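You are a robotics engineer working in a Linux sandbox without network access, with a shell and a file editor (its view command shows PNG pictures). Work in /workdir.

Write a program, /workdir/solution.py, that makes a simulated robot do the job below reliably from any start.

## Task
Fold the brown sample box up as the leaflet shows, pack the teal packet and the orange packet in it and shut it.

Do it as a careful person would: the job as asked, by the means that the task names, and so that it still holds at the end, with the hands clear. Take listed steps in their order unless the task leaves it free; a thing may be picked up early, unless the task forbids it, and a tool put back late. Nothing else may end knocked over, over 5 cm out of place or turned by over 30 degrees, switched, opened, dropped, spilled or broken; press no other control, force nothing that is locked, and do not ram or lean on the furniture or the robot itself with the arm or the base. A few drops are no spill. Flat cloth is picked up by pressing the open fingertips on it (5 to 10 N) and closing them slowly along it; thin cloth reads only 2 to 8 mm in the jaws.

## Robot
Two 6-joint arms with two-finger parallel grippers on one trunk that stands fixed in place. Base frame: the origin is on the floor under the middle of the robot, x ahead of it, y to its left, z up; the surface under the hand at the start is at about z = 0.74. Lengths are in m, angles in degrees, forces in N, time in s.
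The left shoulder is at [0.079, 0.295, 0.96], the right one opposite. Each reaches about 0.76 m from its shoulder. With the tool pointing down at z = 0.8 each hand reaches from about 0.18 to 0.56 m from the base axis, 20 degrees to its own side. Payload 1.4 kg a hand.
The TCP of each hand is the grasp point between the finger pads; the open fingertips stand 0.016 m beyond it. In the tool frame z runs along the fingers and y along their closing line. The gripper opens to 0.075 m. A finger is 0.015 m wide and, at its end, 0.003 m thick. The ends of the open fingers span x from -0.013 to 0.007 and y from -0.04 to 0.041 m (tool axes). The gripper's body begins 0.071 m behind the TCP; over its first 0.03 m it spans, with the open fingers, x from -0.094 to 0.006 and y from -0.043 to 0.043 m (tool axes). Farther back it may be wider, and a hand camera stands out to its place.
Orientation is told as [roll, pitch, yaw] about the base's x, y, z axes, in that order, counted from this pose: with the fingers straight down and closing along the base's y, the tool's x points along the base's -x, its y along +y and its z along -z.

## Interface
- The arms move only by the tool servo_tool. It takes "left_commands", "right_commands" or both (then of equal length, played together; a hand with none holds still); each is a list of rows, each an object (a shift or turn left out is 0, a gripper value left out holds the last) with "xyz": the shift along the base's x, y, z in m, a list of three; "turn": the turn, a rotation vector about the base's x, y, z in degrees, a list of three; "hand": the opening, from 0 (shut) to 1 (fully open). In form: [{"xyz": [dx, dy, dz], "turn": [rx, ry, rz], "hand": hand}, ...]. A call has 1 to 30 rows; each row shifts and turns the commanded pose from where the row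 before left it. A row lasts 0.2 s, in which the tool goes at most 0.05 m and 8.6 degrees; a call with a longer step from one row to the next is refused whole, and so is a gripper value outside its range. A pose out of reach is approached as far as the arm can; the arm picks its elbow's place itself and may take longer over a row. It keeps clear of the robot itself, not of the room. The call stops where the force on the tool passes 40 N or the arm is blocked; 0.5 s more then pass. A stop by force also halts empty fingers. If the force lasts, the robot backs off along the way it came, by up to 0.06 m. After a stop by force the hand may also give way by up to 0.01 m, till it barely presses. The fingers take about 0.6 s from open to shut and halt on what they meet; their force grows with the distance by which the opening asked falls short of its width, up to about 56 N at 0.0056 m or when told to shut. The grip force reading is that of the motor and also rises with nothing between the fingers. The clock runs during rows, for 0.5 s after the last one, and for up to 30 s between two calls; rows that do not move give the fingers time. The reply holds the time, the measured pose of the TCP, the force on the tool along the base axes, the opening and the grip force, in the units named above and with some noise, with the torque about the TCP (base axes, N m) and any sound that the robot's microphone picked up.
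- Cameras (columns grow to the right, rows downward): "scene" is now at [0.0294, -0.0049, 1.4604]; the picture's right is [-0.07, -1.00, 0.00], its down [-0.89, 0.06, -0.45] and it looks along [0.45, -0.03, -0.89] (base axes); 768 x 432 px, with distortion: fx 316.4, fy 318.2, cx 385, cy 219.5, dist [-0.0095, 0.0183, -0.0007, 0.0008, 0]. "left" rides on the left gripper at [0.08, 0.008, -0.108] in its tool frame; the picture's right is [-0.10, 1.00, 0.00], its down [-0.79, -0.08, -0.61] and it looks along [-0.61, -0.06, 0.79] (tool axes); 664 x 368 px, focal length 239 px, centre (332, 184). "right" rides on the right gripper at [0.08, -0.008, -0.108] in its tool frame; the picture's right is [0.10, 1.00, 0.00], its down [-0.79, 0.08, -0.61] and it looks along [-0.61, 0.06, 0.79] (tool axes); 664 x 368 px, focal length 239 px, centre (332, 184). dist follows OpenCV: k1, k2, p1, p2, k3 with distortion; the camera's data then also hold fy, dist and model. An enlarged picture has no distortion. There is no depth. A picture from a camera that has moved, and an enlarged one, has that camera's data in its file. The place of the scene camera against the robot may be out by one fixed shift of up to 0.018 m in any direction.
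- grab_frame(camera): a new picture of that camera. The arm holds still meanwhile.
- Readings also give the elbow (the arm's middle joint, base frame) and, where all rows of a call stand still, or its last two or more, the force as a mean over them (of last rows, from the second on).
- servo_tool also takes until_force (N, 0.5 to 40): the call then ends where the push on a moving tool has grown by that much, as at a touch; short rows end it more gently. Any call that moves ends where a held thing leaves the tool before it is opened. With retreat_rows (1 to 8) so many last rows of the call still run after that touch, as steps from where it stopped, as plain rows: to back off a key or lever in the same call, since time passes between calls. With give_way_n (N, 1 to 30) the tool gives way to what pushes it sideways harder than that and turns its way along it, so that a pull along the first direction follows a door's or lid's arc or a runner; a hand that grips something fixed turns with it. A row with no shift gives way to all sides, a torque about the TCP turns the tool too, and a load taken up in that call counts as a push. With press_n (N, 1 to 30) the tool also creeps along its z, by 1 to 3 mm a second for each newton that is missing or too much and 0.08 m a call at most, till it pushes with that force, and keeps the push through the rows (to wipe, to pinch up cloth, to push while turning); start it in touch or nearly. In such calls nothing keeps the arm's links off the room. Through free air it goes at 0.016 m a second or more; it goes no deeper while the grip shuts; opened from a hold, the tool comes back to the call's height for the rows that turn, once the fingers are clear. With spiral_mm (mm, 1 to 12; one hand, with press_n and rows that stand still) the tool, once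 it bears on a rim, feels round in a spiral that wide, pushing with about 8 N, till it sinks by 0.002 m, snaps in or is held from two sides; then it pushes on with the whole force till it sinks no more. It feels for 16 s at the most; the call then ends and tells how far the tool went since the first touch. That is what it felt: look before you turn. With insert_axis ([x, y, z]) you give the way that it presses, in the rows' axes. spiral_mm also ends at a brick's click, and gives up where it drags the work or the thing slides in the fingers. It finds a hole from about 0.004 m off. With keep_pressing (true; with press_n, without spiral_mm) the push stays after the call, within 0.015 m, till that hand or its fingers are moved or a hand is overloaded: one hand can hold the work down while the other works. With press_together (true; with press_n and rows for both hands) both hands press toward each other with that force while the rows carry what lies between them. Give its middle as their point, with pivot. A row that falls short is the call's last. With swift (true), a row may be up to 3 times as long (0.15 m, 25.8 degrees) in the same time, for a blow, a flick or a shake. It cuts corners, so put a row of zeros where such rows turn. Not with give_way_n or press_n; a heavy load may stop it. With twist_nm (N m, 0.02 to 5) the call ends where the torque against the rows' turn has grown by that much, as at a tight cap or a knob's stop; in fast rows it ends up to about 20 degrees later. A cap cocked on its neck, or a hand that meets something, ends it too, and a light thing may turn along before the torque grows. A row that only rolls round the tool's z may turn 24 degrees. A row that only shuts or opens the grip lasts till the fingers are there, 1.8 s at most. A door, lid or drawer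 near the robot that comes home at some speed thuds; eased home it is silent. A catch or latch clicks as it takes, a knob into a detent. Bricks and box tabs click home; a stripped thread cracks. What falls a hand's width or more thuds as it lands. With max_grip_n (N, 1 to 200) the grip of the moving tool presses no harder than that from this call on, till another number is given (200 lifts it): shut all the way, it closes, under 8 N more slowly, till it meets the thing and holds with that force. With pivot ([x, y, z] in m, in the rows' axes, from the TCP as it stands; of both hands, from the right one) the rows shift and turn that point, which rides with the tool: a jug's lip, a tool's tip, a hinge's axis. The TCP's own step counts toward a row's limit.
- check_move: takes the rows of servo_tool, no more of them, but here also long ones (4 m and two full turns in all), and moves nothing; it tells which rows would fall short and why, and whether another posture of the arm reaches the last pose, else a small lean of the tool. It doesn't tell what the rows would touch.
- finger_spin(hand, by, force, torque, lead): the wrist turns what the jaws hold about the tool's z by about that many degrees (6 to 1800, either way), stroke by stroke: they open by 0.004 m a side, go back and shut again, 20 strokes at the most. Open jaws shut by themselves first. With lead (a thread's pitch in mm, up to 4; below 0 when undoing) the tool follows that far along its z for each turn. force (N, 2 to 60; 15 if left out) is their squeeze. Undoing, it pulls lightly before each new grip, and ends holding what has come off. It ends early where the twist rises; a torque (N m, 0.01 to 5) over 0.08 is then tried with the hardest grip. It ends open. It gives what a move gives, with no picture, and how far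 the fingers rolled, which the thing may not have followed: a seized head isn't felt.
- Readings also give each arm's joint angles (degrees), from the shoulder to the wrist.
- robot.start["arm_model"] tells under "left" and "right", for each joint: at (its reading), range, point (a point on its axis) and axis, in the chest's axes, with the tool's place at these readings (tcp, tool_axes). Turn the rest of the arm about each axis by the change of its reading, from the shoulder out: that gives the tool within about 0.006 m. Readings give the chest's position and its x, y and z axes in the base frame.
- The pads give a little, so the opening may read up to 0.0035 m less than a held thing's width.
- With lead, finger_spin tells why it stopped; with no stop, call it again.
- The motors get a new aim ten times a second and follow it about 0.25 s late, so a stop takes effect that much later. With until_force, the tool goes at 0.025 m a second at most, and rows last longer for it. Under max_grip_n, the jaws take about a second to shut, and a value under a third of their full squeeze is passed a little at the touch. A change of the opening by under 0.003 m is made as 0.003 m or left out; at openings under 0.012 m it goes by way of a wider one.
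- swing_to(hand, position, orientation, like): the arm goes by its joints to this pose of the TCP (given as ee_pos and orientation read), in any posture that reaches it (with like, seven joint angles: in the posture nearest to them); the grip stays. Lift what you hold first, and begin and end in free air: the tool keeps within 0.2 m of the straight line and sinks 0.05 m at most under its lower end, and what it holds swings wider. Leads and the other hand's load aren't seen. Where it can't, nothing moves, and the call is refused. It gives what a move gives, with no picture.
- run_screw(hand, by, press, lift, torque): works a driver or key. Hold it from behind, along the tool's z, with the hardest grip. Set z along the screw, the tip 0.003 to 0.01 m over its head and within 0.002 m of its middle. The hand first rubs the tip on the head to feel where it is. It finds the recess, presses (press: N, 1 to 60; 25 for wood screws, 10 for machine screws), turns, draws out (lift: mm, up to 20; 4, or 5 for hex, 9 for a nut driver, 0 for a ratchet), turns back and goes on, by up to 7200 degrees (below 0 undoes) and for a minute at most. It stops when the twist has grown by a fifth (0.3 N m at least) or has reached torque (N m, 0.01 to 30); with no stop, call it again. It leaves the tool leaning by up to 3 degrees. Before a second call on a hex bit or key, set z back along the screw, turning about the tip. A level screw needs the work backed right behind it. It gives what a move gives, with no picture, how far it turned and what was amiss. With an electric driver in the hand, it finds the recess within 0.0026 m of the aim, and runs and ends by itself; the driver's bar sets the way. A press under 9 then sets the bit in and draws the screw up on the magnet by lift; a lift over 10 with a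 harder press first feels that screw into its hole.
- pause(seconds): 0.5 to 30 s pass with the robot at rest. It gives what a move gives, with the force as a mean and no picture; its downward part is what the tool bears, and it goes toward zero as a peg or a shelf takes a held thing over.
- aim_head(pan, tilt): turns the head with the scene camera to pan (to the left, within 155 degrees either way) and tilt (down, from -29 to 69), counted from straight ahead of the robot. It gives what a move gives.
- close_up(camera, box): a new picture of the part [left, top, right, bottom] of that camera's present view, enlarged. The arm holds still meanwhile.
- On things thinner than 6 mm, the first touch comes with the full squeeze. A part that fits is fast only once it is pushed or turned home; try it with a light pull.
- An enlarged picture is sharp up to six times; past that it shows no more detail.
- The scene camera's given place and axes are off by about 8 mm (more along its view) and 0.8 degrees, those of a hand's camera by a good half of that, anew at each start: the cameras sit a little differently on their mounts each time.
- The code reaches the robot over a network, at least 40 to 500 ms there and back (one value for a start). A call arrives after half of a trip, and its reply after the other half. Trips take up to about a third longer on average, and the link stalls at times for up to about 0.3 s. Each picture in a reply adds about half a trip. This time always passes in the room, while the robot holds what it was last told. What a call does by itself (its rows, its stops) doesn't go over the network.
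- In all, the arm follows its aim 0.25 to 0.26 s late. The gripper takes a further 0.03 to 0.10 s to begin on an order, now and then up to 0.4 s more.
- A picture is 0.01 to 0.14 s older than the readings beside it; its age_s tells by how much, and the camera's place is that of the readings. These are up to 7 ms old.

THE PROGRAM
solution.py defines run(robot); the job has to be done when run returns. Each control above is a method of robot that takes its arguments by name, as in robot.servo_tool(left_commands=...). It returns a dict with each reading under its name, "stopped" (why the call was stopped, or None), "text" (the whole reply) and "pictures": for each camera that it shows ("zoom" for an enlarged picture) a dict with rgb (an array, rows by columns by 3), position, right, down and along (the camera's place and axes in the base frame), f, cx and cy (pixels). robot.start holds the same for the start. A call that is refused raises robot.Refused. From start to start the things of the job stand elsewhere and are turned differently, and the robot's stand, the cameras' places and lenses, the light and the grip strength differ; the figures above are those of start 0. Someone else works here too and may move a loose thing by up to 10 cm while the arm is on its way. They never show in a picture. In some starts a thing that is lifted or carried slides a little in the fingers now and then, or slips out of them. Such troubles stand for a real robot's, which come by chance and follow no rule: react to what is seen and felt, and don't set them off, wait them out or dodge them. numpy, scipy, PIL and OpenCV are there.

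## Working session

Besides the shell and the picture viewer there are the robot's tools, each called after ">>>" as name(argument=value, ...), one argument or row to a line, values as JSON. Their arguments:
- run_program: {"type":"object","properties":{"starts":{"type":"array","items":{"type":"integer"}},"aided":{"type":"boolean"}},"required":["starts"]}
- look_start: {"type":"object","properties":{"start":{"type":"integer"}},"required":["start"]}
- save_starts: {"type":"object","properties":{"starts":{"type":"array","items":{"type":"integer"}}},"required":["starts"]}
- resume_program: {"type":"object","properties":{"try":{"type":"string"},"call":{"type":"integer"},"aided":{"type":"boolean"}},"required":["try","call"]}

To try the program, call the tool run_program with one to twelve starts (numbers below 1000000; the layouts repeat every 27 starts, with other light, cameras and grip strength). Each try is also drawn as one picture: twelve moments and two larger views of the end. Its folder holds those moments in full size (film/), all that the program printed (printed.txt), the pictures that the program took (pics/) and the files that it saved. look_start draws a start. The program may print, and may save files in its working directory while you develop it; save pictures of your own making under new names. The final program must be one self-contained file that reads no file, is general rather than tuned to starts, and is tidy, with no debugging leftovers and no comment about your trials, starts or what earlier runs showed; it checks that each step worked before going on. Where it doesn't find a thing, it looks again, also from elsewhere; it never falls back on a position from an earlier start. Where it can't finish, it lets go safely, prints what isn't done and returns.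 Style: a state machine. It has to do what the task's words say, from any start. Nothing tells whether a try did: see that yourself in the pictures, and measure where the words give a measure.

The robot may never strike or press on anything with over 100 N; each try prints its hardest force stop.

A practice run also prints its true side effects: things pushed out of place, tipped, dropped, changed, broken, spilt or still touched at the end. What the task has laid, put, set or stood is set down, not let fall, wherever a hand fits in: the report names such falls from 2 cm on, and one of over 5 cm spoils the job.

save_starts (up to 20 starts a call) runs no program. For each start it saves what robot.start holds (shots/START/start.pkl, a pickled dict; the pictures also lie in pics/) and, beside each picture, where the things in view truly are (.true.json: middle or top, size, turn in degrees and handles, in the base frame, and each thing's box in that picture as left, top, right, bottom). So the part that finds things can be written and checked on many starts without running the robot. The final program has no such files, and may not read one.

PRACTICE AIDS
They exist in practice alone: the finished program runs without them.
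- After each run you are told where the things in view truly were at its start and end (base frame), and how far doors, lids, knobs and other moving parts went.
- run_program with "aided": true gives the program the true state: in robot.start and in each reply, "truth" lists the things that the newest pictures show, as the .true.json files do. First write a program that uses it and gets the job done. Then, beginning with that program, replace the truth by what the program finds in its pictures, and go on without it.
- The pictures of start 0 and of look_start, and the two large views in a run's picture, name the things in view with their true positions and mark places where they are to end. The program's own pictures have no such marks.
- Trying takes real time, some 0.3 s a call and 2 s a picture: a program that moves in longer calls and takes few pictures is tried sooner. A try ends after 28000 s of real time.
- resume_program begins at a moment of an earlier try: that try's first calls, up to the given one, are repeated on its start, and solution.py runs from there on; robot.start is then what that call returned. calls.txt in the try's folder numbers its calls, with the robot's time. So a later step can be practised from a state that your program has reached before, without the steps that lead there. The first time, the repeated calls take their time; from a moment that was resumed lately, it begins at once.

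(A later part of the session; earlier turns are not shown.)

```bash
cd /workdir; ls; wc -l src/*.py; cat src/i_job.py
```

```text
dev
last.sh
mont.py
p.sh
pics
runs
shots
solution.py
src
src_v1
src_v2
src_v3
start0
   106 src/a_head.py
   233 src/b_arm.py
   152 src/c_model.py
   280 src/d_vision.py
   174 src/e_find.py
   304 src/f_rig.py
   169 src/g_plan.py
   328 src/h_work.py
   742 src/i_job.py
  2488 total


# ---------------------------------------------------------------- the job

SAG = 12
DOUBLE_WALL = 9.5 * MM
FOLDED_FRONT = {"front": 90, "top": 82, "inner": 98, **dict.fromkeys(SIDES + EARS, 90)}
SQUARE_WING = 87
FLUSH = 4.5
FLATTENING = [(45, 50), (40, 25), (18, 25), (3, 25), (-8, 24), (-16, 21), (-22, 16), (-25, 10)]
GRIP_DEPTH = 11
PACKET_GRIP = 8
PACKET_GRIPS = [turn(ACROSS, lean) @ axes(-UP, flip * ACROSS) for lean, flip in ((15, -1), (0, 1), (27, -1))]
SETTING_DOWN = [(22, 80), (22, 40), (32, 30), (28, 19.5 - GRIP_DEPTH)]
MOST_TRIES = {"decide": 200, "recover": 30}


def setting_down(half, arm, R):
    """The stroke that puts a packet into one half of the box, with a finger sliding down close to the side wall."""
    return Stroke(arm, [(half * x, 5, z, 0, 54) for x, z in SETTING_DOWN], R)


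class Job(Bench):
    """The state machine. Each state does one step, looks at the result and returns the next state."""

    def __init__(self, robot):
        super().__init__(robot)
        self.tries = Counter()
        self.calibrated = False
        self.pressed = False
        self.order = list(COLOURS)
        self.laid = set()

    def survey(self):
        for arm in self.rig.arms:
            self.rig.swing(arm, PARKED * [arm.side, 1, 1, 1, 1, arm.side])
        for pan, tilt in ((0, 58), (-20, 52), (20, 52)):
            self.rig.call("aim_head", pan=pan, tilt=tilt)
            self.overview = self.rig.view("scene")
            fit = self.spot(Carton.lying(0.4, 0.0, 0.0), {})
            if fit.match > 0.2:
                self.carton = fit.carton
                self.take_stock()
                return self.calibrate
        raise Trouble("the blank is not to be seen")

    def spot(self, carton, doubt):
        """The best fit of a carton folded like this one, anywhere in the overview."""
        guesses = brown_guesses(carton, self.overview)
        view = self.close_view(np.vstack([guess.corners() for guess in guesses]))
        return max((measured(guess, [view], doubt) for guess in guesses), key=lambda fit: fit.evidence)

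    def take_stock(self):
        """Find the table's edges, the packets and the other things in the overview."""
        self.corner = table_corner(self.overview, self.carton)
        view = self.close_view(TABLE_TOP)
        found = {colour: find_packet(view, colour) or find_packet(self.overview, colour) for colour in COLOURS}
        self.packets = {colour: pose for colour, pose in found.items() if pose}
        known = [self.carton.corners([name]) for name in NAMES] + [p(PACKET_CORNERS) for p in self.packets.values()]
        self.things = other_things(self.overview, self.corner, known)

    def calibrate(self):
        calibration = Calibration(self.rig, self.carton)
        before = self.close_view(self.carton.corners())
        calibration.sight(before, (8, 6, 4, 3, 2, 1.5))
        for arm in self.rig.arms:
            obstacles = self.obstacles(arm).plus(self.carton.dots() + 0.02 * UP)
            options = [joints for far in (0.25, 0.33) for y in (-40, 30, 90)
                       for joints in self.lookouts(arm, self.carton.at(0, y), obstacles, 0.025, 40, far)]
            chosen = options[:1]
            while len(chosen) < 9:
                chosen.append(max(options, key=lambda q: min(np.linalg.norm((q - c)[3:] * [1, 1, 0.6]) for c in chosen)))
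            for joints in sorted(chosen, key=lambda q: q[5]):
                self.travel(arm, joints, WIDE, obstacles)
                calibration.sight(self.rig.view(arm.name), (28, 20, 14, 10, 7, 5, 3, 2, 1.5))
                calibration.solve()
            self.park(arm)
        for view in list(calibration.sightings):
            calibration.sight(view, (8, 6, 4, 3, 2, 1.5))
        calibration.solve()
        self.carton = calibration.carton
        before.place(self.rig.camera_of(before))
        then, now = (measured(self.carton, [view], {}).carton for view in (before, self.close_view(self.carton.corners())))
        if np.abs(then.corners() - now.corners()).max() > 5 * MM:
            raise Trouble("the blank was moved meanwhile")
        self.overview = self.rig.view("scene")
        self.take_stock()
        self.calibrated = True
        return self.decide

    def lacking(self):
        """The states whose work is still to be done, in the leaflet's order."""
        angles = self.carton.angles

        def least(names):
            return min(angles[name] for name in names)

        tucked = self.carton.gape < 16 and angles["flap"] > 72
        work = [(self.lay_flat, self.carton.tilt > 10),
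                (self.first_side, angles[self.right_side()] < 30 and abs(abs(self.carton.yaw) - 90) < 50),
                (self.turn_round, angles["side+"] < 30),
                (self.second_side, angles["side-"] < 30),
                (self.square_side, least(SIDES) < 79 and max(angles[name] for name in EARS) < 30),
                (self.turn_ear, not self.locked and least(EARS) < 76),
                (self.raise_front, angles["front"] < 30),
                (self.lock_front, not self.locked),
                (self.raise_back, angles["back"] < 25),
                (self.raise_wing, least(WINGS) < 35),
                (self.square_wing, not tucked and least(WINGS) < SQUARE_WING),
                (self.bend_flap, angles["flap"] < 35),
                (self.bend_lid, angles["lid"] < 26),
                (self.reseat, set(self.packed) - self.laid),
                (self.pack, len(self.packed) < len(COLOURS)),
                (self.shut, not tucked),
                (self.press_home, not self.pressed or self.carton.gape > FLUSH)]
        return [state for state, lacks in work if lacks]

    def decide(self):
        return [*self.lacking(), self.finish][0]

    def lay_flat(self):
        """Set the carton, which has tipped over a crease, back on its base."""
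        walls = [self.wall_pinches(arm, name) for arm in self.rig.arms for name in SIDES]
        plan = [self.carton, self.carton.resting(False)]
        options = max(walls, key=lambda options: best_pinch(options, plan, self.surroundings(), self.carton)[1])
        self.lead(options[0].arm, self.grasp(options, plan)[-1], press=0)
        self.let_go(options[0].arm)
        self.look()
        return self.decide

    def right_side(self):
        return "side+" if self.carton.yaw < 0 else "side-"

    def first_side(self):
        """Slide the side that faces right over the table's edge, where it can be pinched, and raise it."""
        name = self.right_side()
        options = pinches(self.right, name, [23], [0, -20, 20, -35, 35], range(-60, 31, 10))

        def best(carton):
            plans = [[carton.bent({name: first}), carton.bent({name: 50}), carton.moved(Pose([0, 0.03, 0])).bent({name: 100})]
                     for first in (12, 22)]
            return easiest(plans, lambda plan, _: best_pinch(options, plan, self.surroundings(), carton, 0.9)[1], 0.9)

        plan, score = best(self.carton)
        if score > 0.7:
            self.overbend(self.right, self.grasp(options, plan), 100, 0)
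            return self.decide
        x, y, _ = self.carton.pose.p
        shifts = [np.array([np.clip(x, 0.39, 0.42) - x, self.corner[1] + inside * MM - y, 0]) for inside in range(85, 45, -5)]
        shift = feasible(easiest(shifts, lambda shift, _: best(self.carton.moved(Pose(shift)))[1], 0.9), "pinch a side")
        far = -20 if name == "side+" else 20
        self.drag([self.right], [(far, y, 1.5) for y in (30, 0, -30)], shift - [0, 6 * MM, 0])
        return self.decide

    def turn_round(self):
        """Turn a blank whose lid points at the robot, by the side that stands."""
        if self.carton.angles["side-"] < 70:
            return self.square_side
        if self.carton.yaw > 0:
            self.carry(Carton.lying(0.44, self.corner[1] + 0.14, 175))
        self.carry(Carton.lying(0.41, self.corner[1] + 0.07, -100))
        return self.decide

    def second_side(self):
        """Tip the blank by its right side, so that the left hand can pinch the other side."""
        if self.carton.angles["side+"] < 45:
            return self.square_side
        holds = pinches(self.right, "side+", [23], [0], SQUARE_FIRST)
        grips = pinches(self.left, "side-", [23], [0, -20, 20], range(-30, 61, 10))

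        def tipping(carton):
            return [carton, carton.pitched(262, 18).bent({"side+": carton.angles["side+"] - SAG})]

        def raising(tipped):
            flat = tipped.pitched(262, -tipped.tilt).laid()
            return [tipped.bent({"side-": 15}), flat.bent({"side-": 50}), flat.bent({"side-": 100})]

        def rate(carton):
            plan = tipping(carton)
            score = best_pinch(grips, raising(plan[-1]), self.surroundings(), plan[-1], 0.9)[1]
            score = min(score, (carton.at(0, 250)[1] - self.corner[1]) / 0.02)
            return min(score, best_pinch(holds, plan, self.surroundings(), carton, 0.9)[1]) if score > 0 else score

        self.arrange(rate, yaws=range(-120, -59, 10))
        self.lead(self.right, *self.grasp(holds, tipping(self.carton))[1:], press=0)
        self.stand_by(self.left)
        self.look(**{"side+": 4})
        plan = self.grasp(grips, raising(self.carton))
        self.let_go(self.right)
        self.park(self.right)
        self.overbend(self.left, plan, 100, 0)
        self.look(**{"side+": 6})
        return self.decide

    def square_side(self):
        def way(arm, name):
            return (pinches(arm, name, [23, 28, 33], [0], sorted(range(-60, 61, 10), key=abs)),
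                    lambda carton: [carton, carton.bent({name: 139})])

        ways = [way(arm, name) for arm in (self.right, self.left) for name in SIDES if 30 <= self.carton.angles[name] < 79]
        self.overbend(*self.prepare(ways), 143, 60)
        return self.decide

    def turn_ear(self):
        """Turn in an ear, bearing on the far end of its side so that the blank stays put."""
        def way(arm, name):
            down, end = (1 if name in ("front ear+", "back ear-") else -1), (1 if "back" in name else -1)

            def plan_for(carton):
                upright = carton.bent({PANELS[name].parent: 89})
                return [upright] + [c.pitched(58 * end, -5 * end) for c in (upright, upright.bent({name: 149}))]

            return pinches(arm, name, [45, 48], [3 * down], down * np.array([90, 75, 105, 60])), plan_for

        ways = [way(arm, name) for name in EARS if self.carton.angles[name] < 76 for arm in (self.right, self.left)]
        self.overbend(*self.prepare(ways), 153, 15, 5 * MM)
        return self.decide

    def roll(self, name, rest):
        """Fold a wall up by rolling the carton over that crease and back, so that the table does the bending."""
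        y = PANELS[name].pivot[1] / MM

        def plan_for(carton):
            return [carton.pitched(y, np.sign(y) * a).bent({name: max(a, carton.angles[name])})
                    for a in 88 - np.abs(steps(-88, 88, 11))]

        arm, plan = self.prepare([(self.wall_pinches(arm, side), plan_for)
                                  for arm in (self.right, self.left) for side in SIDES])
        self.unsure = {name: 40}
        self.lead(arm, *plan[1:9], press=6 * MM)
        self.rig.wait(10)
        self.lead(arm, *plan[9:], press=2 * MM)
        self.carton = self.carton.bent({name: rest})
        self.let_go(arm)
        self.look(**{name: 12})
        return self.decide

    def raise_front(self):
        return self.roll("front", 49)

    def folding_keys(self):
        """The way (y, z, tilt, opening) by which the inner wall is brought up, over the ears and down.

        While it is straight, the back of the inner finger pushes it. Once it is bent, the outer finger raises the front.
        """
        now = Carton(Pose(), self.carton.angles)
        up = now.bent({"front": 90, "top": now.angles["top"] + 15})
        start, way = now.bent({"front": now.angles["front"] - 20}), []
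        if now.angles["top"] + now.angles["inner"] < 60:
            for state in through([start, up, up.bent({"top": 56, "inner": 6})], 15):
                face, edge = (state.on("inner", 0, -116.5 - out, -2)[1:] / MM for out in (18, 45))
                z = min(face[1], edge[1] - 17) if edge[0] < face[0] else face[1]
                way.append((min(face[0], edge[0] - 0.36 * (edge[1] - z)) - 28, z, 0, 52))
            way.insert(0, (min(way[0][0], now.on("inner", 0, -164.5)[1] / MM - 42), *way[0][1:]))
            way += [(-54, 50, 0, 46), (-50, 38, 0, 46), (-50, 27, 0, 46)]
        else:
            stages = [(state, 33, 35, 66) for state in between(start, up)] + [(up, 18, 35, 66)]
            for state, aside, tilt, opening in stages + [(up, 18, tilt, 36) for tilt in (35, 18, 0)]:
                way.append((*state.on("front", 0, -100, -2)[1:] / MM + aside * toward(tilt)[:2], tilt, opening))
            way += [(-45, 28, 0, 36)]
        y, z, tilt, opening = way[0]
        return [(y, z + 40, tilt, opening), *way, (-47, 22, 0, 32), (-49, 14, 0, 26)]

    def wall_press(self, arm, joints, carton):
        """The other hand's easiest way onto the top of the front wall, beside the arm that pinches it."""
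        edgewise = itertools.product([-58], (0, -20, -35, 20), (45, 30, 60), (0, 180, 35, 215, -35, 145))
        flatwise = [(-58 + 8 * np.sign(across), across, along, spin)
                    for across in (-50, -60, 50, 60) for along in (0, 20, 35) for spin in (90, 270)]
        presses = [Stroke(self.rig.other(arm), [(end * 55, y, 51 + z, 0, 0) for z in (HOVER, -3)],
                          turn(ACROSS, across) @ turn(ALONG, end * along) @ axes(-UP, toward(spin)))
                   for y, across, along, spin in [*edgewise, *flatwise] for end in (1, -1)]
        return best_helper(presses, arm, [joints], PINCHED, carton.pose, self.surroundings())

    def folding_team(self, carton):
        pushes = [push for x in (0, -22, 22)
                  for push in strokes(self.rig.arms, [(x, *key) for key in self.folding_keys()])]
        holds = pins(self.rig.arms, [(x, y, 1.5) for y in (95, 135, 175) for x in (0, -40, 40)
                                     if (carton.at(x, y)[:2] - self.corner).min() > 0.012])
        spared = carton.dots([name for name in NAMES if "front" not in name and name not in ("top", "inner")])

        def pressing(push):
            return self.wall_press(push.arm, push.arm.joints_for(push.on(carton.pose)[-1][0]), carton)[1]

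        return best_team(pushes, holds, carton.pose, self.surroundings(), (spared, carton.dots()), pressing)

    def lock_front(self):
        """Fold the inner wall down and pinch it to the front wall, while the other hand presses its tabs home."""
< truncated lines 312-462 >
... colour, packet, arm, R, carton):
        """The way down onto a packet with the tool's axes at R to it, the easier of its two frames and the rating."""
        stroke = Stroke(arm, [(0, 0, 60, 0, 70), (0, 0, 9 - GRIP_DEPTH, 0, 70)], R)
        frames = [packet @ Pose(R=turn(UP, half)) for half in (0, 180)]
        around = self.surroundings(but=colour).plus(carton.dots())
        return stroke, *easiest(frames, lambda frame, floor: stroke.rate(frame, around, floor))

    def grips_on(self, colour, packet):
        """Each arm and tool axes by which the packet can be taken across its width."""
        return [(arm, R) for R in PACKET_GRIPS for arm in self.rig.arms
                if self.way_onto(colour, packet, arm, R, self.carton)[2] > 0.4]

    def way_in(self, carton, options, also=lambda stroke: 2.0):
        """The easiest of these strokes into the box, which may brush its side walls, and its rating."""
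        walls = Obstacles(self.corner, self.things).plus(carton.dots(set(HINGES) - set(SIDES)))

        def rate(stroke, floor):
            score = stroke.rate(carton.pose, walls, floor)
            return min(score, also(stroke)) if score > floor else score

        return easiest(options, rate, 0.9)

    def draw_near(self):
        """Slide a packet that is hard to take toward the nearest place where it is easy, or make room for that."""
        colour = min(self.packets, key=self.order.index)
        packet, around = self.packets[colour], self.surroundings(but=colour).plus(self.carton.dots())
        rest = cKDTree(around.points)

        def rate(shift, _):
            swept = np.vstack([packet(PACKET_CORNERS) + part * shift for part in (0.25, 0.5, 0.75, 1)])
            free = min(rest.query(swept)[0].min(), (swept[:, :2] - self.corner).min()) > 0.012
            return len(self.grips_on(colour, packet + 0.75 * shift)) if free else -1

        shift, count = easiest([far * toward(way) for far in steps(0.04, 0.24, 0.041) for way in range(0, 360, 20)], rate, 3)
        if count < 1:
            self.order.reverse()
            self.arrange(lambda carton: cdist(carton.corners(), [packet.p - 0.1 * ACROSS]).min() / 0.1 - 0.8)
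        else:
            self.slide(self.rig.arms, packet, [(0, 0, 9)], capped(shift, 0.1), around, press=LEAN_ON)
        return self.decide

    def pack(self):
        """Take the next packet to a free half of the box, which is first put where that is easy."""
        for colour in [colour for colour in COLOURS if colour not in self.packed]:
            self.locate(colour)
        if not self.packets or set(self.packed) - self.laid:
            return self.decide
        colour, *later = sorted(self.packets, key=self.order.index)
        grips = {colour: self.grips_on(colour, packet) for colour, packet in self.packets.items()}
        if not grips[colour]:
            return self.draw_near
        half = self.free_half(colour)

        def best(carton, colour, half):
            return self.way_in(carton, [setting_down(half, *grip) for grip in grips[colour]],
                               lambda put: self.way_onto(colour, self.packets[colour], put.arm, put.R, carton)[2])

        def rate(carton):
            score = best(carton, colour, half)[1]
            for other in later:
                score = min(score, max(0.5, best(carton, other, -half)[1])) if score > 0.5 and grips[other] else score
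            return min(score, max(0.5, self.closing_team(carton)[1])) if score > 0.5 else score

        if not self.arrange(rate, yaws=range(-210, 31, 15)):
            return self.draw_near
        put = best(self.carton, colour, half)[0]
        self.pick_up(colour, *self.way_onto(colour, self.packets[colour], put.arm, put.R, self.carton)[:2])
        self.make_way(put.arm, put.sweep(self.carton.pose))
        self.bring(put.arm, put.on(self.carton.pose)[0][0])
        self.confirm()
        self.set_down(colour, put)
        return self.decide

    def free_half(self, colour):
        """The half of the box (1 or -1 along its x) that the other packet leaves to this one."""
        taken = [place[0] for other, place in self.packed.items() if other != colour]
        return -1 if sum(taken) > 0 else 1

    def pick_up(self, colour, stroke, frame):
        """Centre the hand over a packet on the table by its own camera, and lift it."""
        arm = stroke.arm
        self.begin(stroke, frame)
        for tolerance in (25 * MM, 6 * MM):
            seen = find_packet(self.rig.view(arm.name), colour)
            if not seen or np.linalg.norm(seen.p - frame.p) > tolerance:
                raise Trouble(f"the {colour} packet is not where it was")
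            frame = min((seen @ Pose(R=turn(UP, half)) for half in (0, 180)), key=lambda pose: pose.apart(frame)[1])
            self.rig.follow(arm, [stroke.on(frame)[0][0]])
            self.rig.settle(arm)
        self.lift(colour, arm, stroke.on(frame)[1][0])

    def lift(self, colour, arm, grip):
        """Go down round a packet till the fingertips touch what it lies on, rise a little, take it and raise it."""
        self.rig.follow(arm, [grip + -13 * MM * UP], 0.2)
        self.rig.follow(arm, [grip + (arm.pose.p[2] - grip.p[2] + 5 * MM) * UP], 0.2)
        self.rig.settle(arm, 2 * MM)
        self.held[arm] = True
        if not self.rig.hold(arm, PACKET_GRIP, PACKET[0], 5 * MM):
            raise Trouble(f"the fingers did not close on the {colour} packet")
        del self.held[arm]
        self.packets.pop(colour, None)
        self.packed.pop(colour, None)
        self.laid.discard(colour)
        self.load = arm, arm.pose
        self.withdraw(arm, 0.055 * UP)

    def bring(self, arm, pose):
        """Travel with a packet in the fingers."""
        obstacles = self.obstacles(arm)
        self.travel(arm, pose, None, obstacles.plus(*(obstacles.points + 0.025 * toward(way) for way in range(0, 360, 90))))
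        if abs(arm.width - PACKET[0]) > 5 * MM:
            raise Trouble("the packet has left the fingers")

    def set_down(self, colour, put):
        """Lower a packet onto the base of the box, let go and see where it lies."""
        arm, (above, inside, beside, down) = put.arm, (pose for pose, _ in put.on(self.carton.pose))
        for pose in (above, inside):
            self.rig.follow(arm, [pose], 0.3)
            self.rig.settle(arm, 1.5 * MM)
        self.rig.follow(arm, [beside, down + -4 * MM * UP], GENTLY)
        if arm.pose.p[2] - down.p[2] > PACKET[2] or abs(arm.width - PACKET[0]) > 5 * MM:
            raise Trouble(f"the {colour} packet was not brought down to the base")
        self.rig.grip(arm, arm.width + 7 * MM)
        self.load = None
        self.laid.add(colour)
        self.rig.follow(arm, [beside, inside, above], 0.3)
        self.look()
        self.locate(colour)

    def reseat(self):
        """Take up a packet that has dropped into the box, if the fingers fit round it, and set it down properly."""
        colour = min(set(self.packed) - self.laid)
        self.laid.add(colour)
        x, y, _ = self.packed[colour] / MM
        keys = [(np.clip(x, -25, 25), np.clip(y, 3, 12), z, 0, 60) for z in (80, 19.5 - GRIP_DEPTH)]
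        take, score = self.way_in(self.carton, [Stroke(arm, keys, R) for R in PACKET_GRIPS for arm in self.rig.arms])
        if abs(x) < 32 and score > FEASIBLE:
            self.begin(take, self.carton.pose)
            self.confirm()
            (above, _), (grip, _) = take.on(self.carton.pose)
            self.rig.follow(take.arm, [above])
            self.rig.settle(take.arm)
            half = self.free_half(colour) if len(self.packed) > 1 else math.copysign(1, x)
            self.lift(colour, take.arm, grip)
            self.set_down(colour, setting_down(half, take.arm, take.R))
        return self.decide

    def closing_keys(self, carton):
        """The keys of the hand that cups the lid and back wall, and of the one that stops the box and tucks the flap."""
        now = Carton(Pose(), carton.angles)
        back, lid, flap = (carton.angles[name] for name in ("back", "lid", "flap"))

        def cup(back, lid, out, tilt, off=(0, 0)):
            y, z = now.bent({"back": back, "lid": lid}).on("lid", 0, 109.6 + out, -3)[1:] / MM + off + 35 * toward(tilt)[:2]
            return 0, y, z, tilt, 70

        def paddle(angle, off, tilt):
            return 0, *(now.bent({"back": 87, "lid": 65, "flap": angle}).on("flap", 0, 262.3, -2)[1:] / MM + off), tilt, 0

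        stop, hold, low = (0, -67, 36, 48, 0), cup(89, 63, 62, -32), cup(89, 77, 62, -27)
        return [(cup(back, lid, 42, -55, (40, 20)), (0, -90, 46, 48, 0)),
                (cup(back, lid, 42, -55, (12, 0)), stop),
                (cup(52, lid + 7, 40, -52), stop),
                (cup(70, lid + 16, 40, -48), stop),
                (cup(90, 56, 42, -45), stop),
                (cup(90, 60, 52, -37), stop),
                (hold, (0, -100, 46, 48, 0)),
                (hold, paddle(flap, (-22, -6), 0)),
                (hold, paddle(flap, (-8, -9), 0)),
                (hold, paddle(70, (-3, -8), 5)),
                (hold, paddle(90, (-3, -5), 15)),
                (hold, (0, -42, 63, 24, 0)),
                (low, (0, -36, 61, 24, 0)),
                (low, (0, -85, 66, 24, 0)),
                (cup(89, 83, 64, -22), (0, -100, 75, 24, 0)),
                (cup(89, 83, 64, -22, (20, 45)), (0, -100, 75, 24, 0))]

    def closing_team(self, carton):
        cups, tucks = (strokes(self.rig.arms, keys) for keys in zip(*self.closing_keys(carton)))
        return best_team(cups, tucks, carton.pose, self.surroundings())

    def shut(self):
        """Bring the lid down with its wings inside, then push the flap in behind the front wall."""
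        cup, tuck = team = self.team_up(self.closing_team, yaws=range(-210, 31, 15))

        def go(*stages):
            for stage in stages:
                self.rig.together({stroke.arm: stroke.on(frame)[stage] for stroke in team})
                self.rig.settle(cup.arm, 3 * MM)

        for stroke in team:
            self.begin(stroke, self.carton.pose)
        self.confirm()
        frame = self.carton.pose
        go(0)
        self.rig.settle(tuck.arm)
        self.unsure = {"back": 30, "lid": 30, "flap": 20}
        go(*range(1, 8))
        self.carton = self.carton.bent({"back": 89, "lid": 63})
        self.look(back=5, lid=10)
        frame = self.carton.pose
        self.unsure = {"back": 10, "lid": 10, "flap": 20, **dict.fromkeys(WINGS, 8)}
        if self.carton.gape > 47:
            raise Trouble("a wing has caught on the side of the box")
        go(*range(7, 11))
        self.rig.insist(tuck.arm, [tuck.on(frame)[11][0]], [frame.R @ turn(ACROSS, 24) @ ALONG], 0.02)
        go(*range(12, 16))
        self.held.clear()
        self.pressed = False
        self.carton = self.carton.bent(SHUT)
        self.look(back=3, lid=10)
        return self.decide

    def press_home(self):
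        """Press on the seam between lid and front wall, which stops the fingertips where the lid is flush."""
        keys = [(0, -54, 85, 0, 40), (0, -54, 62, 0, 40)]
        ways = [Stroke(arm, keys, turn(ACROSS, lean) @ axes(-UP, toward(spin)))
                for lean in (0, 10, -10) for arm in self.rig.arms for spin in (10, -10, 170, 190)]
        stroke = feasible(best_stroke(ways, self.carton.pose, self.surroundings()), "press the lid home")
        self.begin(stroke, self.carton.pose)
        self.confirm()
        self.rig.follow(stroke.arm, [stroke.on(self.carton.pose)[0][0]])
        self.rig.settle(stroke.arm)
        self.rig.follow(stroke.arm, [stroke.arm.goal + -(36 * MM + LEAN_ON) * UP], GENTLY)
        self.let_go(stroke.arm)
        self.pressed = True
        self.carton = self.carton.bent({"lid": 180 - self.carton.angles["back"]})
        self.look(lid=5)
        return self.decide

    def finish(self):
        """With the hands clear, see that the box stays shut."""
        for arm in self.rig.arms:
            self.stand_by(arm)
        self.rig.wait(3)
        self.look(back=3, lid=6)
        for arm in self.rig.arms:
            self.park(arm)
        return self.decide if self.lacking() else None

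    def free_hands(self):
        """Set down what is held, let go and take the hands away."""
        if self.load and abs(self.load[0].width - PACKET[0]) < 5 * MM:
            arm, place = self.load
            self.withdraw(arm, max(0.0, place.p[2] + 0.07 - arm.pose.p[2]) * UP)
            with suppress(Trouble):
                self.bring(arm, place + 0.04 * UP)
            self.withdraw(arm, (place.p[2] - 3 * MM - arm.pose.p[2]) * UP)
            self.held[arm] = True
        self.load = None
        for arm, pinch in self.held.items():
            if isinstance(pinch, Pinch) and arm.width > MM and self.carton.tilt > 2:
                with suppress(Trouble):
                    self.lead(arm, self.carton.resting(False), press=0)
        for arm in sorted(self.held, key=lambda arm: bool(self.held[arm])):
            self.let_go(arm, opening=WIDE if arm.width > 6 * MM else AJAR)
            self.withdraw(arm, 0.05 * UP)
        for arm in sorted(self.rig.arms, key=lambda arm: -arm.pose.p[2]):
            self.park(arm)

    def recover(self):
        """After trouble: free the hands and see afresh how the carton lies."""
        if not self.calibrated:
            return self.survey
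        self.free_hands()
        doubt = {**{name: 2 for name in (LID_PARTS if self.locked else HINGES) if self.carton.angles[name] > 20}, **self.unsure}
        self.overview = self.rig.view("scene")
        self.carton = max((self.spot(guess, doubt) for guess in self.postures()), key=lambda fit: fit.evidence).carton
        for arm in self.rig.arms:
            self.stand_by(arm)
        self.look(**doubt)
        if self.locked or self.carton.angles["front"] > 75:
            self.carton = self.carton.bent(FOLDED_FRONT)
        return self.decide

    def give_up(self):
        with suppress(Trouble):
            self.free_hands()
        undone = [state.__name__.replace("_", " ") for state in self.lacking()] if self.calibrated else ["anything"]
        print("Not done:", ", ".join(undone or ["the last check"]))

    def step(self, state):
        """Run one state, unless it has been tried too often, and return the next."""
        name = state.__name__
        self.tries[name] += 1
        if self.tries[name] > MOST_TRIES.get(name, 12):
            return self.give_up()
        try:
            following = state()
        except (Trouble, ValueError) as trouble:
            print(f"{name}: {trouble}")
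            for arm in self.rig.arms:
                arm.mishaps.append(arm.joints)
            return self.recover
        if name not in MOST_TRIES:
            for arm in self.rig.arms:
                arm.mishaps.clear()
        return following


def run(robot):
    job = Job(robot)
    state = job.survey
    while state:
        state = job.step(state)
```

```bash
cd /workdir; sed -n 308,465p src/i_job.py
```

```text
        self.look()
        return self.decide

    def pinch_walls(self, arm, pose):
        """Squeeze the inner wall against the front wall, easing upward if its tabs catch on the base."""
        for rise in (0, 7, 14):
            self.rig.follow(arm, [pose + rise * MM * UP])
            self.rig.squeeze(arm, DOUBLE_WALL, 30)
            if arm.width < 14 * MM:
                break
        self.rig.follow(arm, [pose + -LEAN_ON * UP])
        if not self.locked:
            self.rig.squeeze(arm, 0.0, 30)
        if not 7 * MM < arm.width < 14 * MM:
            raise Trouble("the inner wall did not fold down")

    def press_tabs(self, arm):
        """Press on the top of the front wall, which that arm pinches, and work its fingers till the tabs click."""
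        press, score = self.wall_press(arm, arm.joints, self.carton)
        if score < -0.7:
            raise Trouble("the top of the front wall is out of reach")
        self.begin(press, self.carton.pose)
        self.confirm()
        self.unsure = {"front": 30, "inner": 30}
        self.pin(press, self.carton.pose)
        for force in (10, 15, 21, 28):
            if not self.locked:
                self.rig.bear_down(press.arm, force)
            for opening in (DOUBLE_WALL + 3.5 * MM, DOUBLE_WALL, 0.0):
                if not self.locked:
                    self.rig.squeeze(arm, opening, 30)
        self.rig.bear_down(press.arm, 0)
        if not self.locked:
            raise Trouble("the tabs did not click home")
        self.let_go(press.arm)

    def raise_back(self):
        return self.roll("back", 38)

    def bend_on_lid(self, names, peak, most, dwell, yaws):
        def way(arm, name):
            end = -1 if name == "wing-" else 1
            return (pinches(arm, name, [22], -end * np.array([20, 5]), end * np.array([15, 0, 30, -15, 45, -30])),
                    lambda carton: [carton.bent({name: max(12, carton.angles[name])}), carton.bent({name: peak})])

        ways = [way(arm, name) for name in names for arm in (self.right, self.left)]
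        self.overbend(*self.prepare(ways, yaws=yaws), most, dwell, 3 * MM)
        return self.decide

    def raise_wing(self):
        return self.bend_on_lid([n for n in WINGS if self.carton.angles[n] < 35], 105, 115, 0, range(-150, -29, 15))

    def wing_team(self, name, carton):
        """The strokes for folding a wing flat onto the lid and for pressing the lid onto the table meanwhile."""
        end, back = (1 if name == "wing+" else -1), carton.angles["back"]
        keys = [(end * (67.2 + out), 180, z, 0, 0) for out, z in FLATTENING]
        pushes = [Stroke(arm, keys, turn(ACROSS, along) @ turn(ALONG, end * lean) @ axes(-UP, toward(spin)))
                  for along in (0, 15, -15, 30, -30) for lean in (25, 15) for spin in (0, 180, 30, 210, -30, 150)
                  for arm in self.rig.arms]
        holds = [Stroke(arm, [(-end * x, 61.5 + out * toward(a)[0], HOVER + out * toward(a)[1], 0, 0)
                              for a in steps(back + 8, 0, 12)], R)
                 for R in downward((15, 28, 40)) if end * R[0, 2] > 0.1
                 for arm in self.rig.arms for x, out in ((30, 115), (30, 85))]
        tipped = carton.resting(True)
        frame = tipped.frames["back"]
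        spared = tipped.dots([other for other in NAMES if other != name]), tipped.dots()
        team, score = best_team(pushes, holds, frame, self.surroundings(), spared)
        return team, min(score, (frame([0, 0.19, 0])[:2] - self.corner).min() / 0.03)

    def square_wing(self):
        """Fold each wing flat onto the lid, so that it springs back to a little past square."""
        names = [name for name in WINGS if self.carton.angles[name] < SQUARE_WING]
        self.arrange(lambda carton: min(self.wing_team(name, carton)[1] for name in names), range(-165, -14, 15))
        for name in names:
            push, hold = feasible(self.wing_team(name, self.carton), f"fold the {name} flat")
            tipped = self.carton.resting(True)
            self.begin(hold, tipped.frames["back"])
            poses = [pose for pose, _ in hold.on(tipped.frames["back"])]
            self.rig.follow(hold.arm, [*poses, poses[-1] + -(HOVER * MM + BEAR_DOWN) * UP], 0.2)
            self.carton = tipped
            self.begin(push, tipped.frames["back"])
            self.look()
            poses = [pose for pose, _ in push.on(self.carton.frames["back"])]
            self.rig.follow(push.arm, poses[:2])
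            self.rig.settle(push.arm)
            self.unsure = {name: 30}
            self.rig.insist(push.arm, [*poses[2:], poses[-1] + -5 * MM * UP], most=0.05, within=3.5 * MM)
            self.rig.wait(min(8 * self.tries["square_wing"], 60))
            self.rig.follow(push.arm, poses[::-1], 0.3)
            self.carton = self.carton.bent({name: 93})
            self.let_go(push.arm, hold.arm)
            self.look(**{name: 8})
        return self.decide

    def bend_flap(self):
        return self.bend_on_lid(["flap"], 100, 104, 0, range(-195, 1, 15))

    def bend_lid(self):
        """Lay the back wall on the table and raise the lid from it by a wing, so that its crease gives."""
        def plan_for(carton):
            back = carton.angles["back"]
            tipped = [carton.bent({"lid": angle}).pitched(61.5, back) for angle in (back, 68, back)]
            return [carton, *tipped, carton.bent({"lid": 38, **dict.fromkeys(WINGS, 100)})]

        ways = [(pinches(arm, name, [19], end * np.array([0, 15, -15]), end * np.array([45, 30, 60, 15, 0, 75])), plan_for)
                for arm in self.rig.arms for name, end in zip(WINGS, (1, -1))]
        arm, plan = self.prepare(ways, yaws=range(-195, 1, 15))
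        self.unsure = {"lid": 30}
        self.lead(arm, *plan[1:3])
        self.rig.wait(15)
        self.lead(arm, plan[3], press=5 * MM)
        self.lead(arm, plan[4], press=MM)
        self.let_go(arm)
        self.carton = self.carton.bent({name: plan[0].angles[name] for name in WINGS})
        self.look(lid=10)
        return self.decide

    def locate(self, colour):
        """Find a packet anew, in the box or on the table."""
        for view in self.search(self.packets.get(colour, self.carton.pose).p):
            boxed, lying = boxed_at(view, colour, self.carton), find_packet(view, colour)
            if boxed is not None:
                self.packets.pop(colour, None)
                self.packed[colour] = boxed
                return
            if lying:
                self.packets[colour] = lying
                return
        raise Trouble(f"the {colour} packet is not to be seen")

    def way_onto(self, colour, packet, arm, R, carton):
        """The way down onto a packet with the tool's axes at R to it, the easier of its two frames and the rating."""
        stroke = Stroke(arm, [(0, 0, 60, 0, 70), (0, 0, 9 - GRIP_DEPTH, 0, 70)], R)
        frames = [packet @ Pose(R=turn(UP, half)) for half in (0, 180)]
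        around = self.surroundings(but=colour).plus(carton.dots())
        return stroke, *easiest(frames, lambda frame, floor: stroke.rate(frame, around, floor))

    def grips_on(self, colour, packet):
        """Each arm and tool axes by which the packet can be taken across its width."""
        return [(arm, R) for R in PACKET_GRIPS for arm in self.rig.arms
                if self.way_onto(colour, packet, arm, R, self.carton)[2] > 0.4]

    def way_in(self, carton, options, also=lambda stroke: 2.0):
        """The easiest of these strokes into the box, which may brush its side walls, and its rating."""
        walls = Obstacles(self.corner, self.things).plus(carton.dots(set(HINGES) - set(SIDES)))

        def rate(stroke, floor):
            score = stroke.rate(carton.pose, walls, floor)
            return min(score, also(stroke)) if score > floor else score

        return easiest(options, rate, 0.9)

    def draw_near(self):
        """Slide a packet that is hard to take toward the nearest place where it is easy, or make room for that."""
        colour = min(self.packets, key=self.order.index)
        packet, around = self.packets[colour], self.surroundings(but=colour).plus(self.carton.dots())
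        rest = cKDTree(around.points)
```

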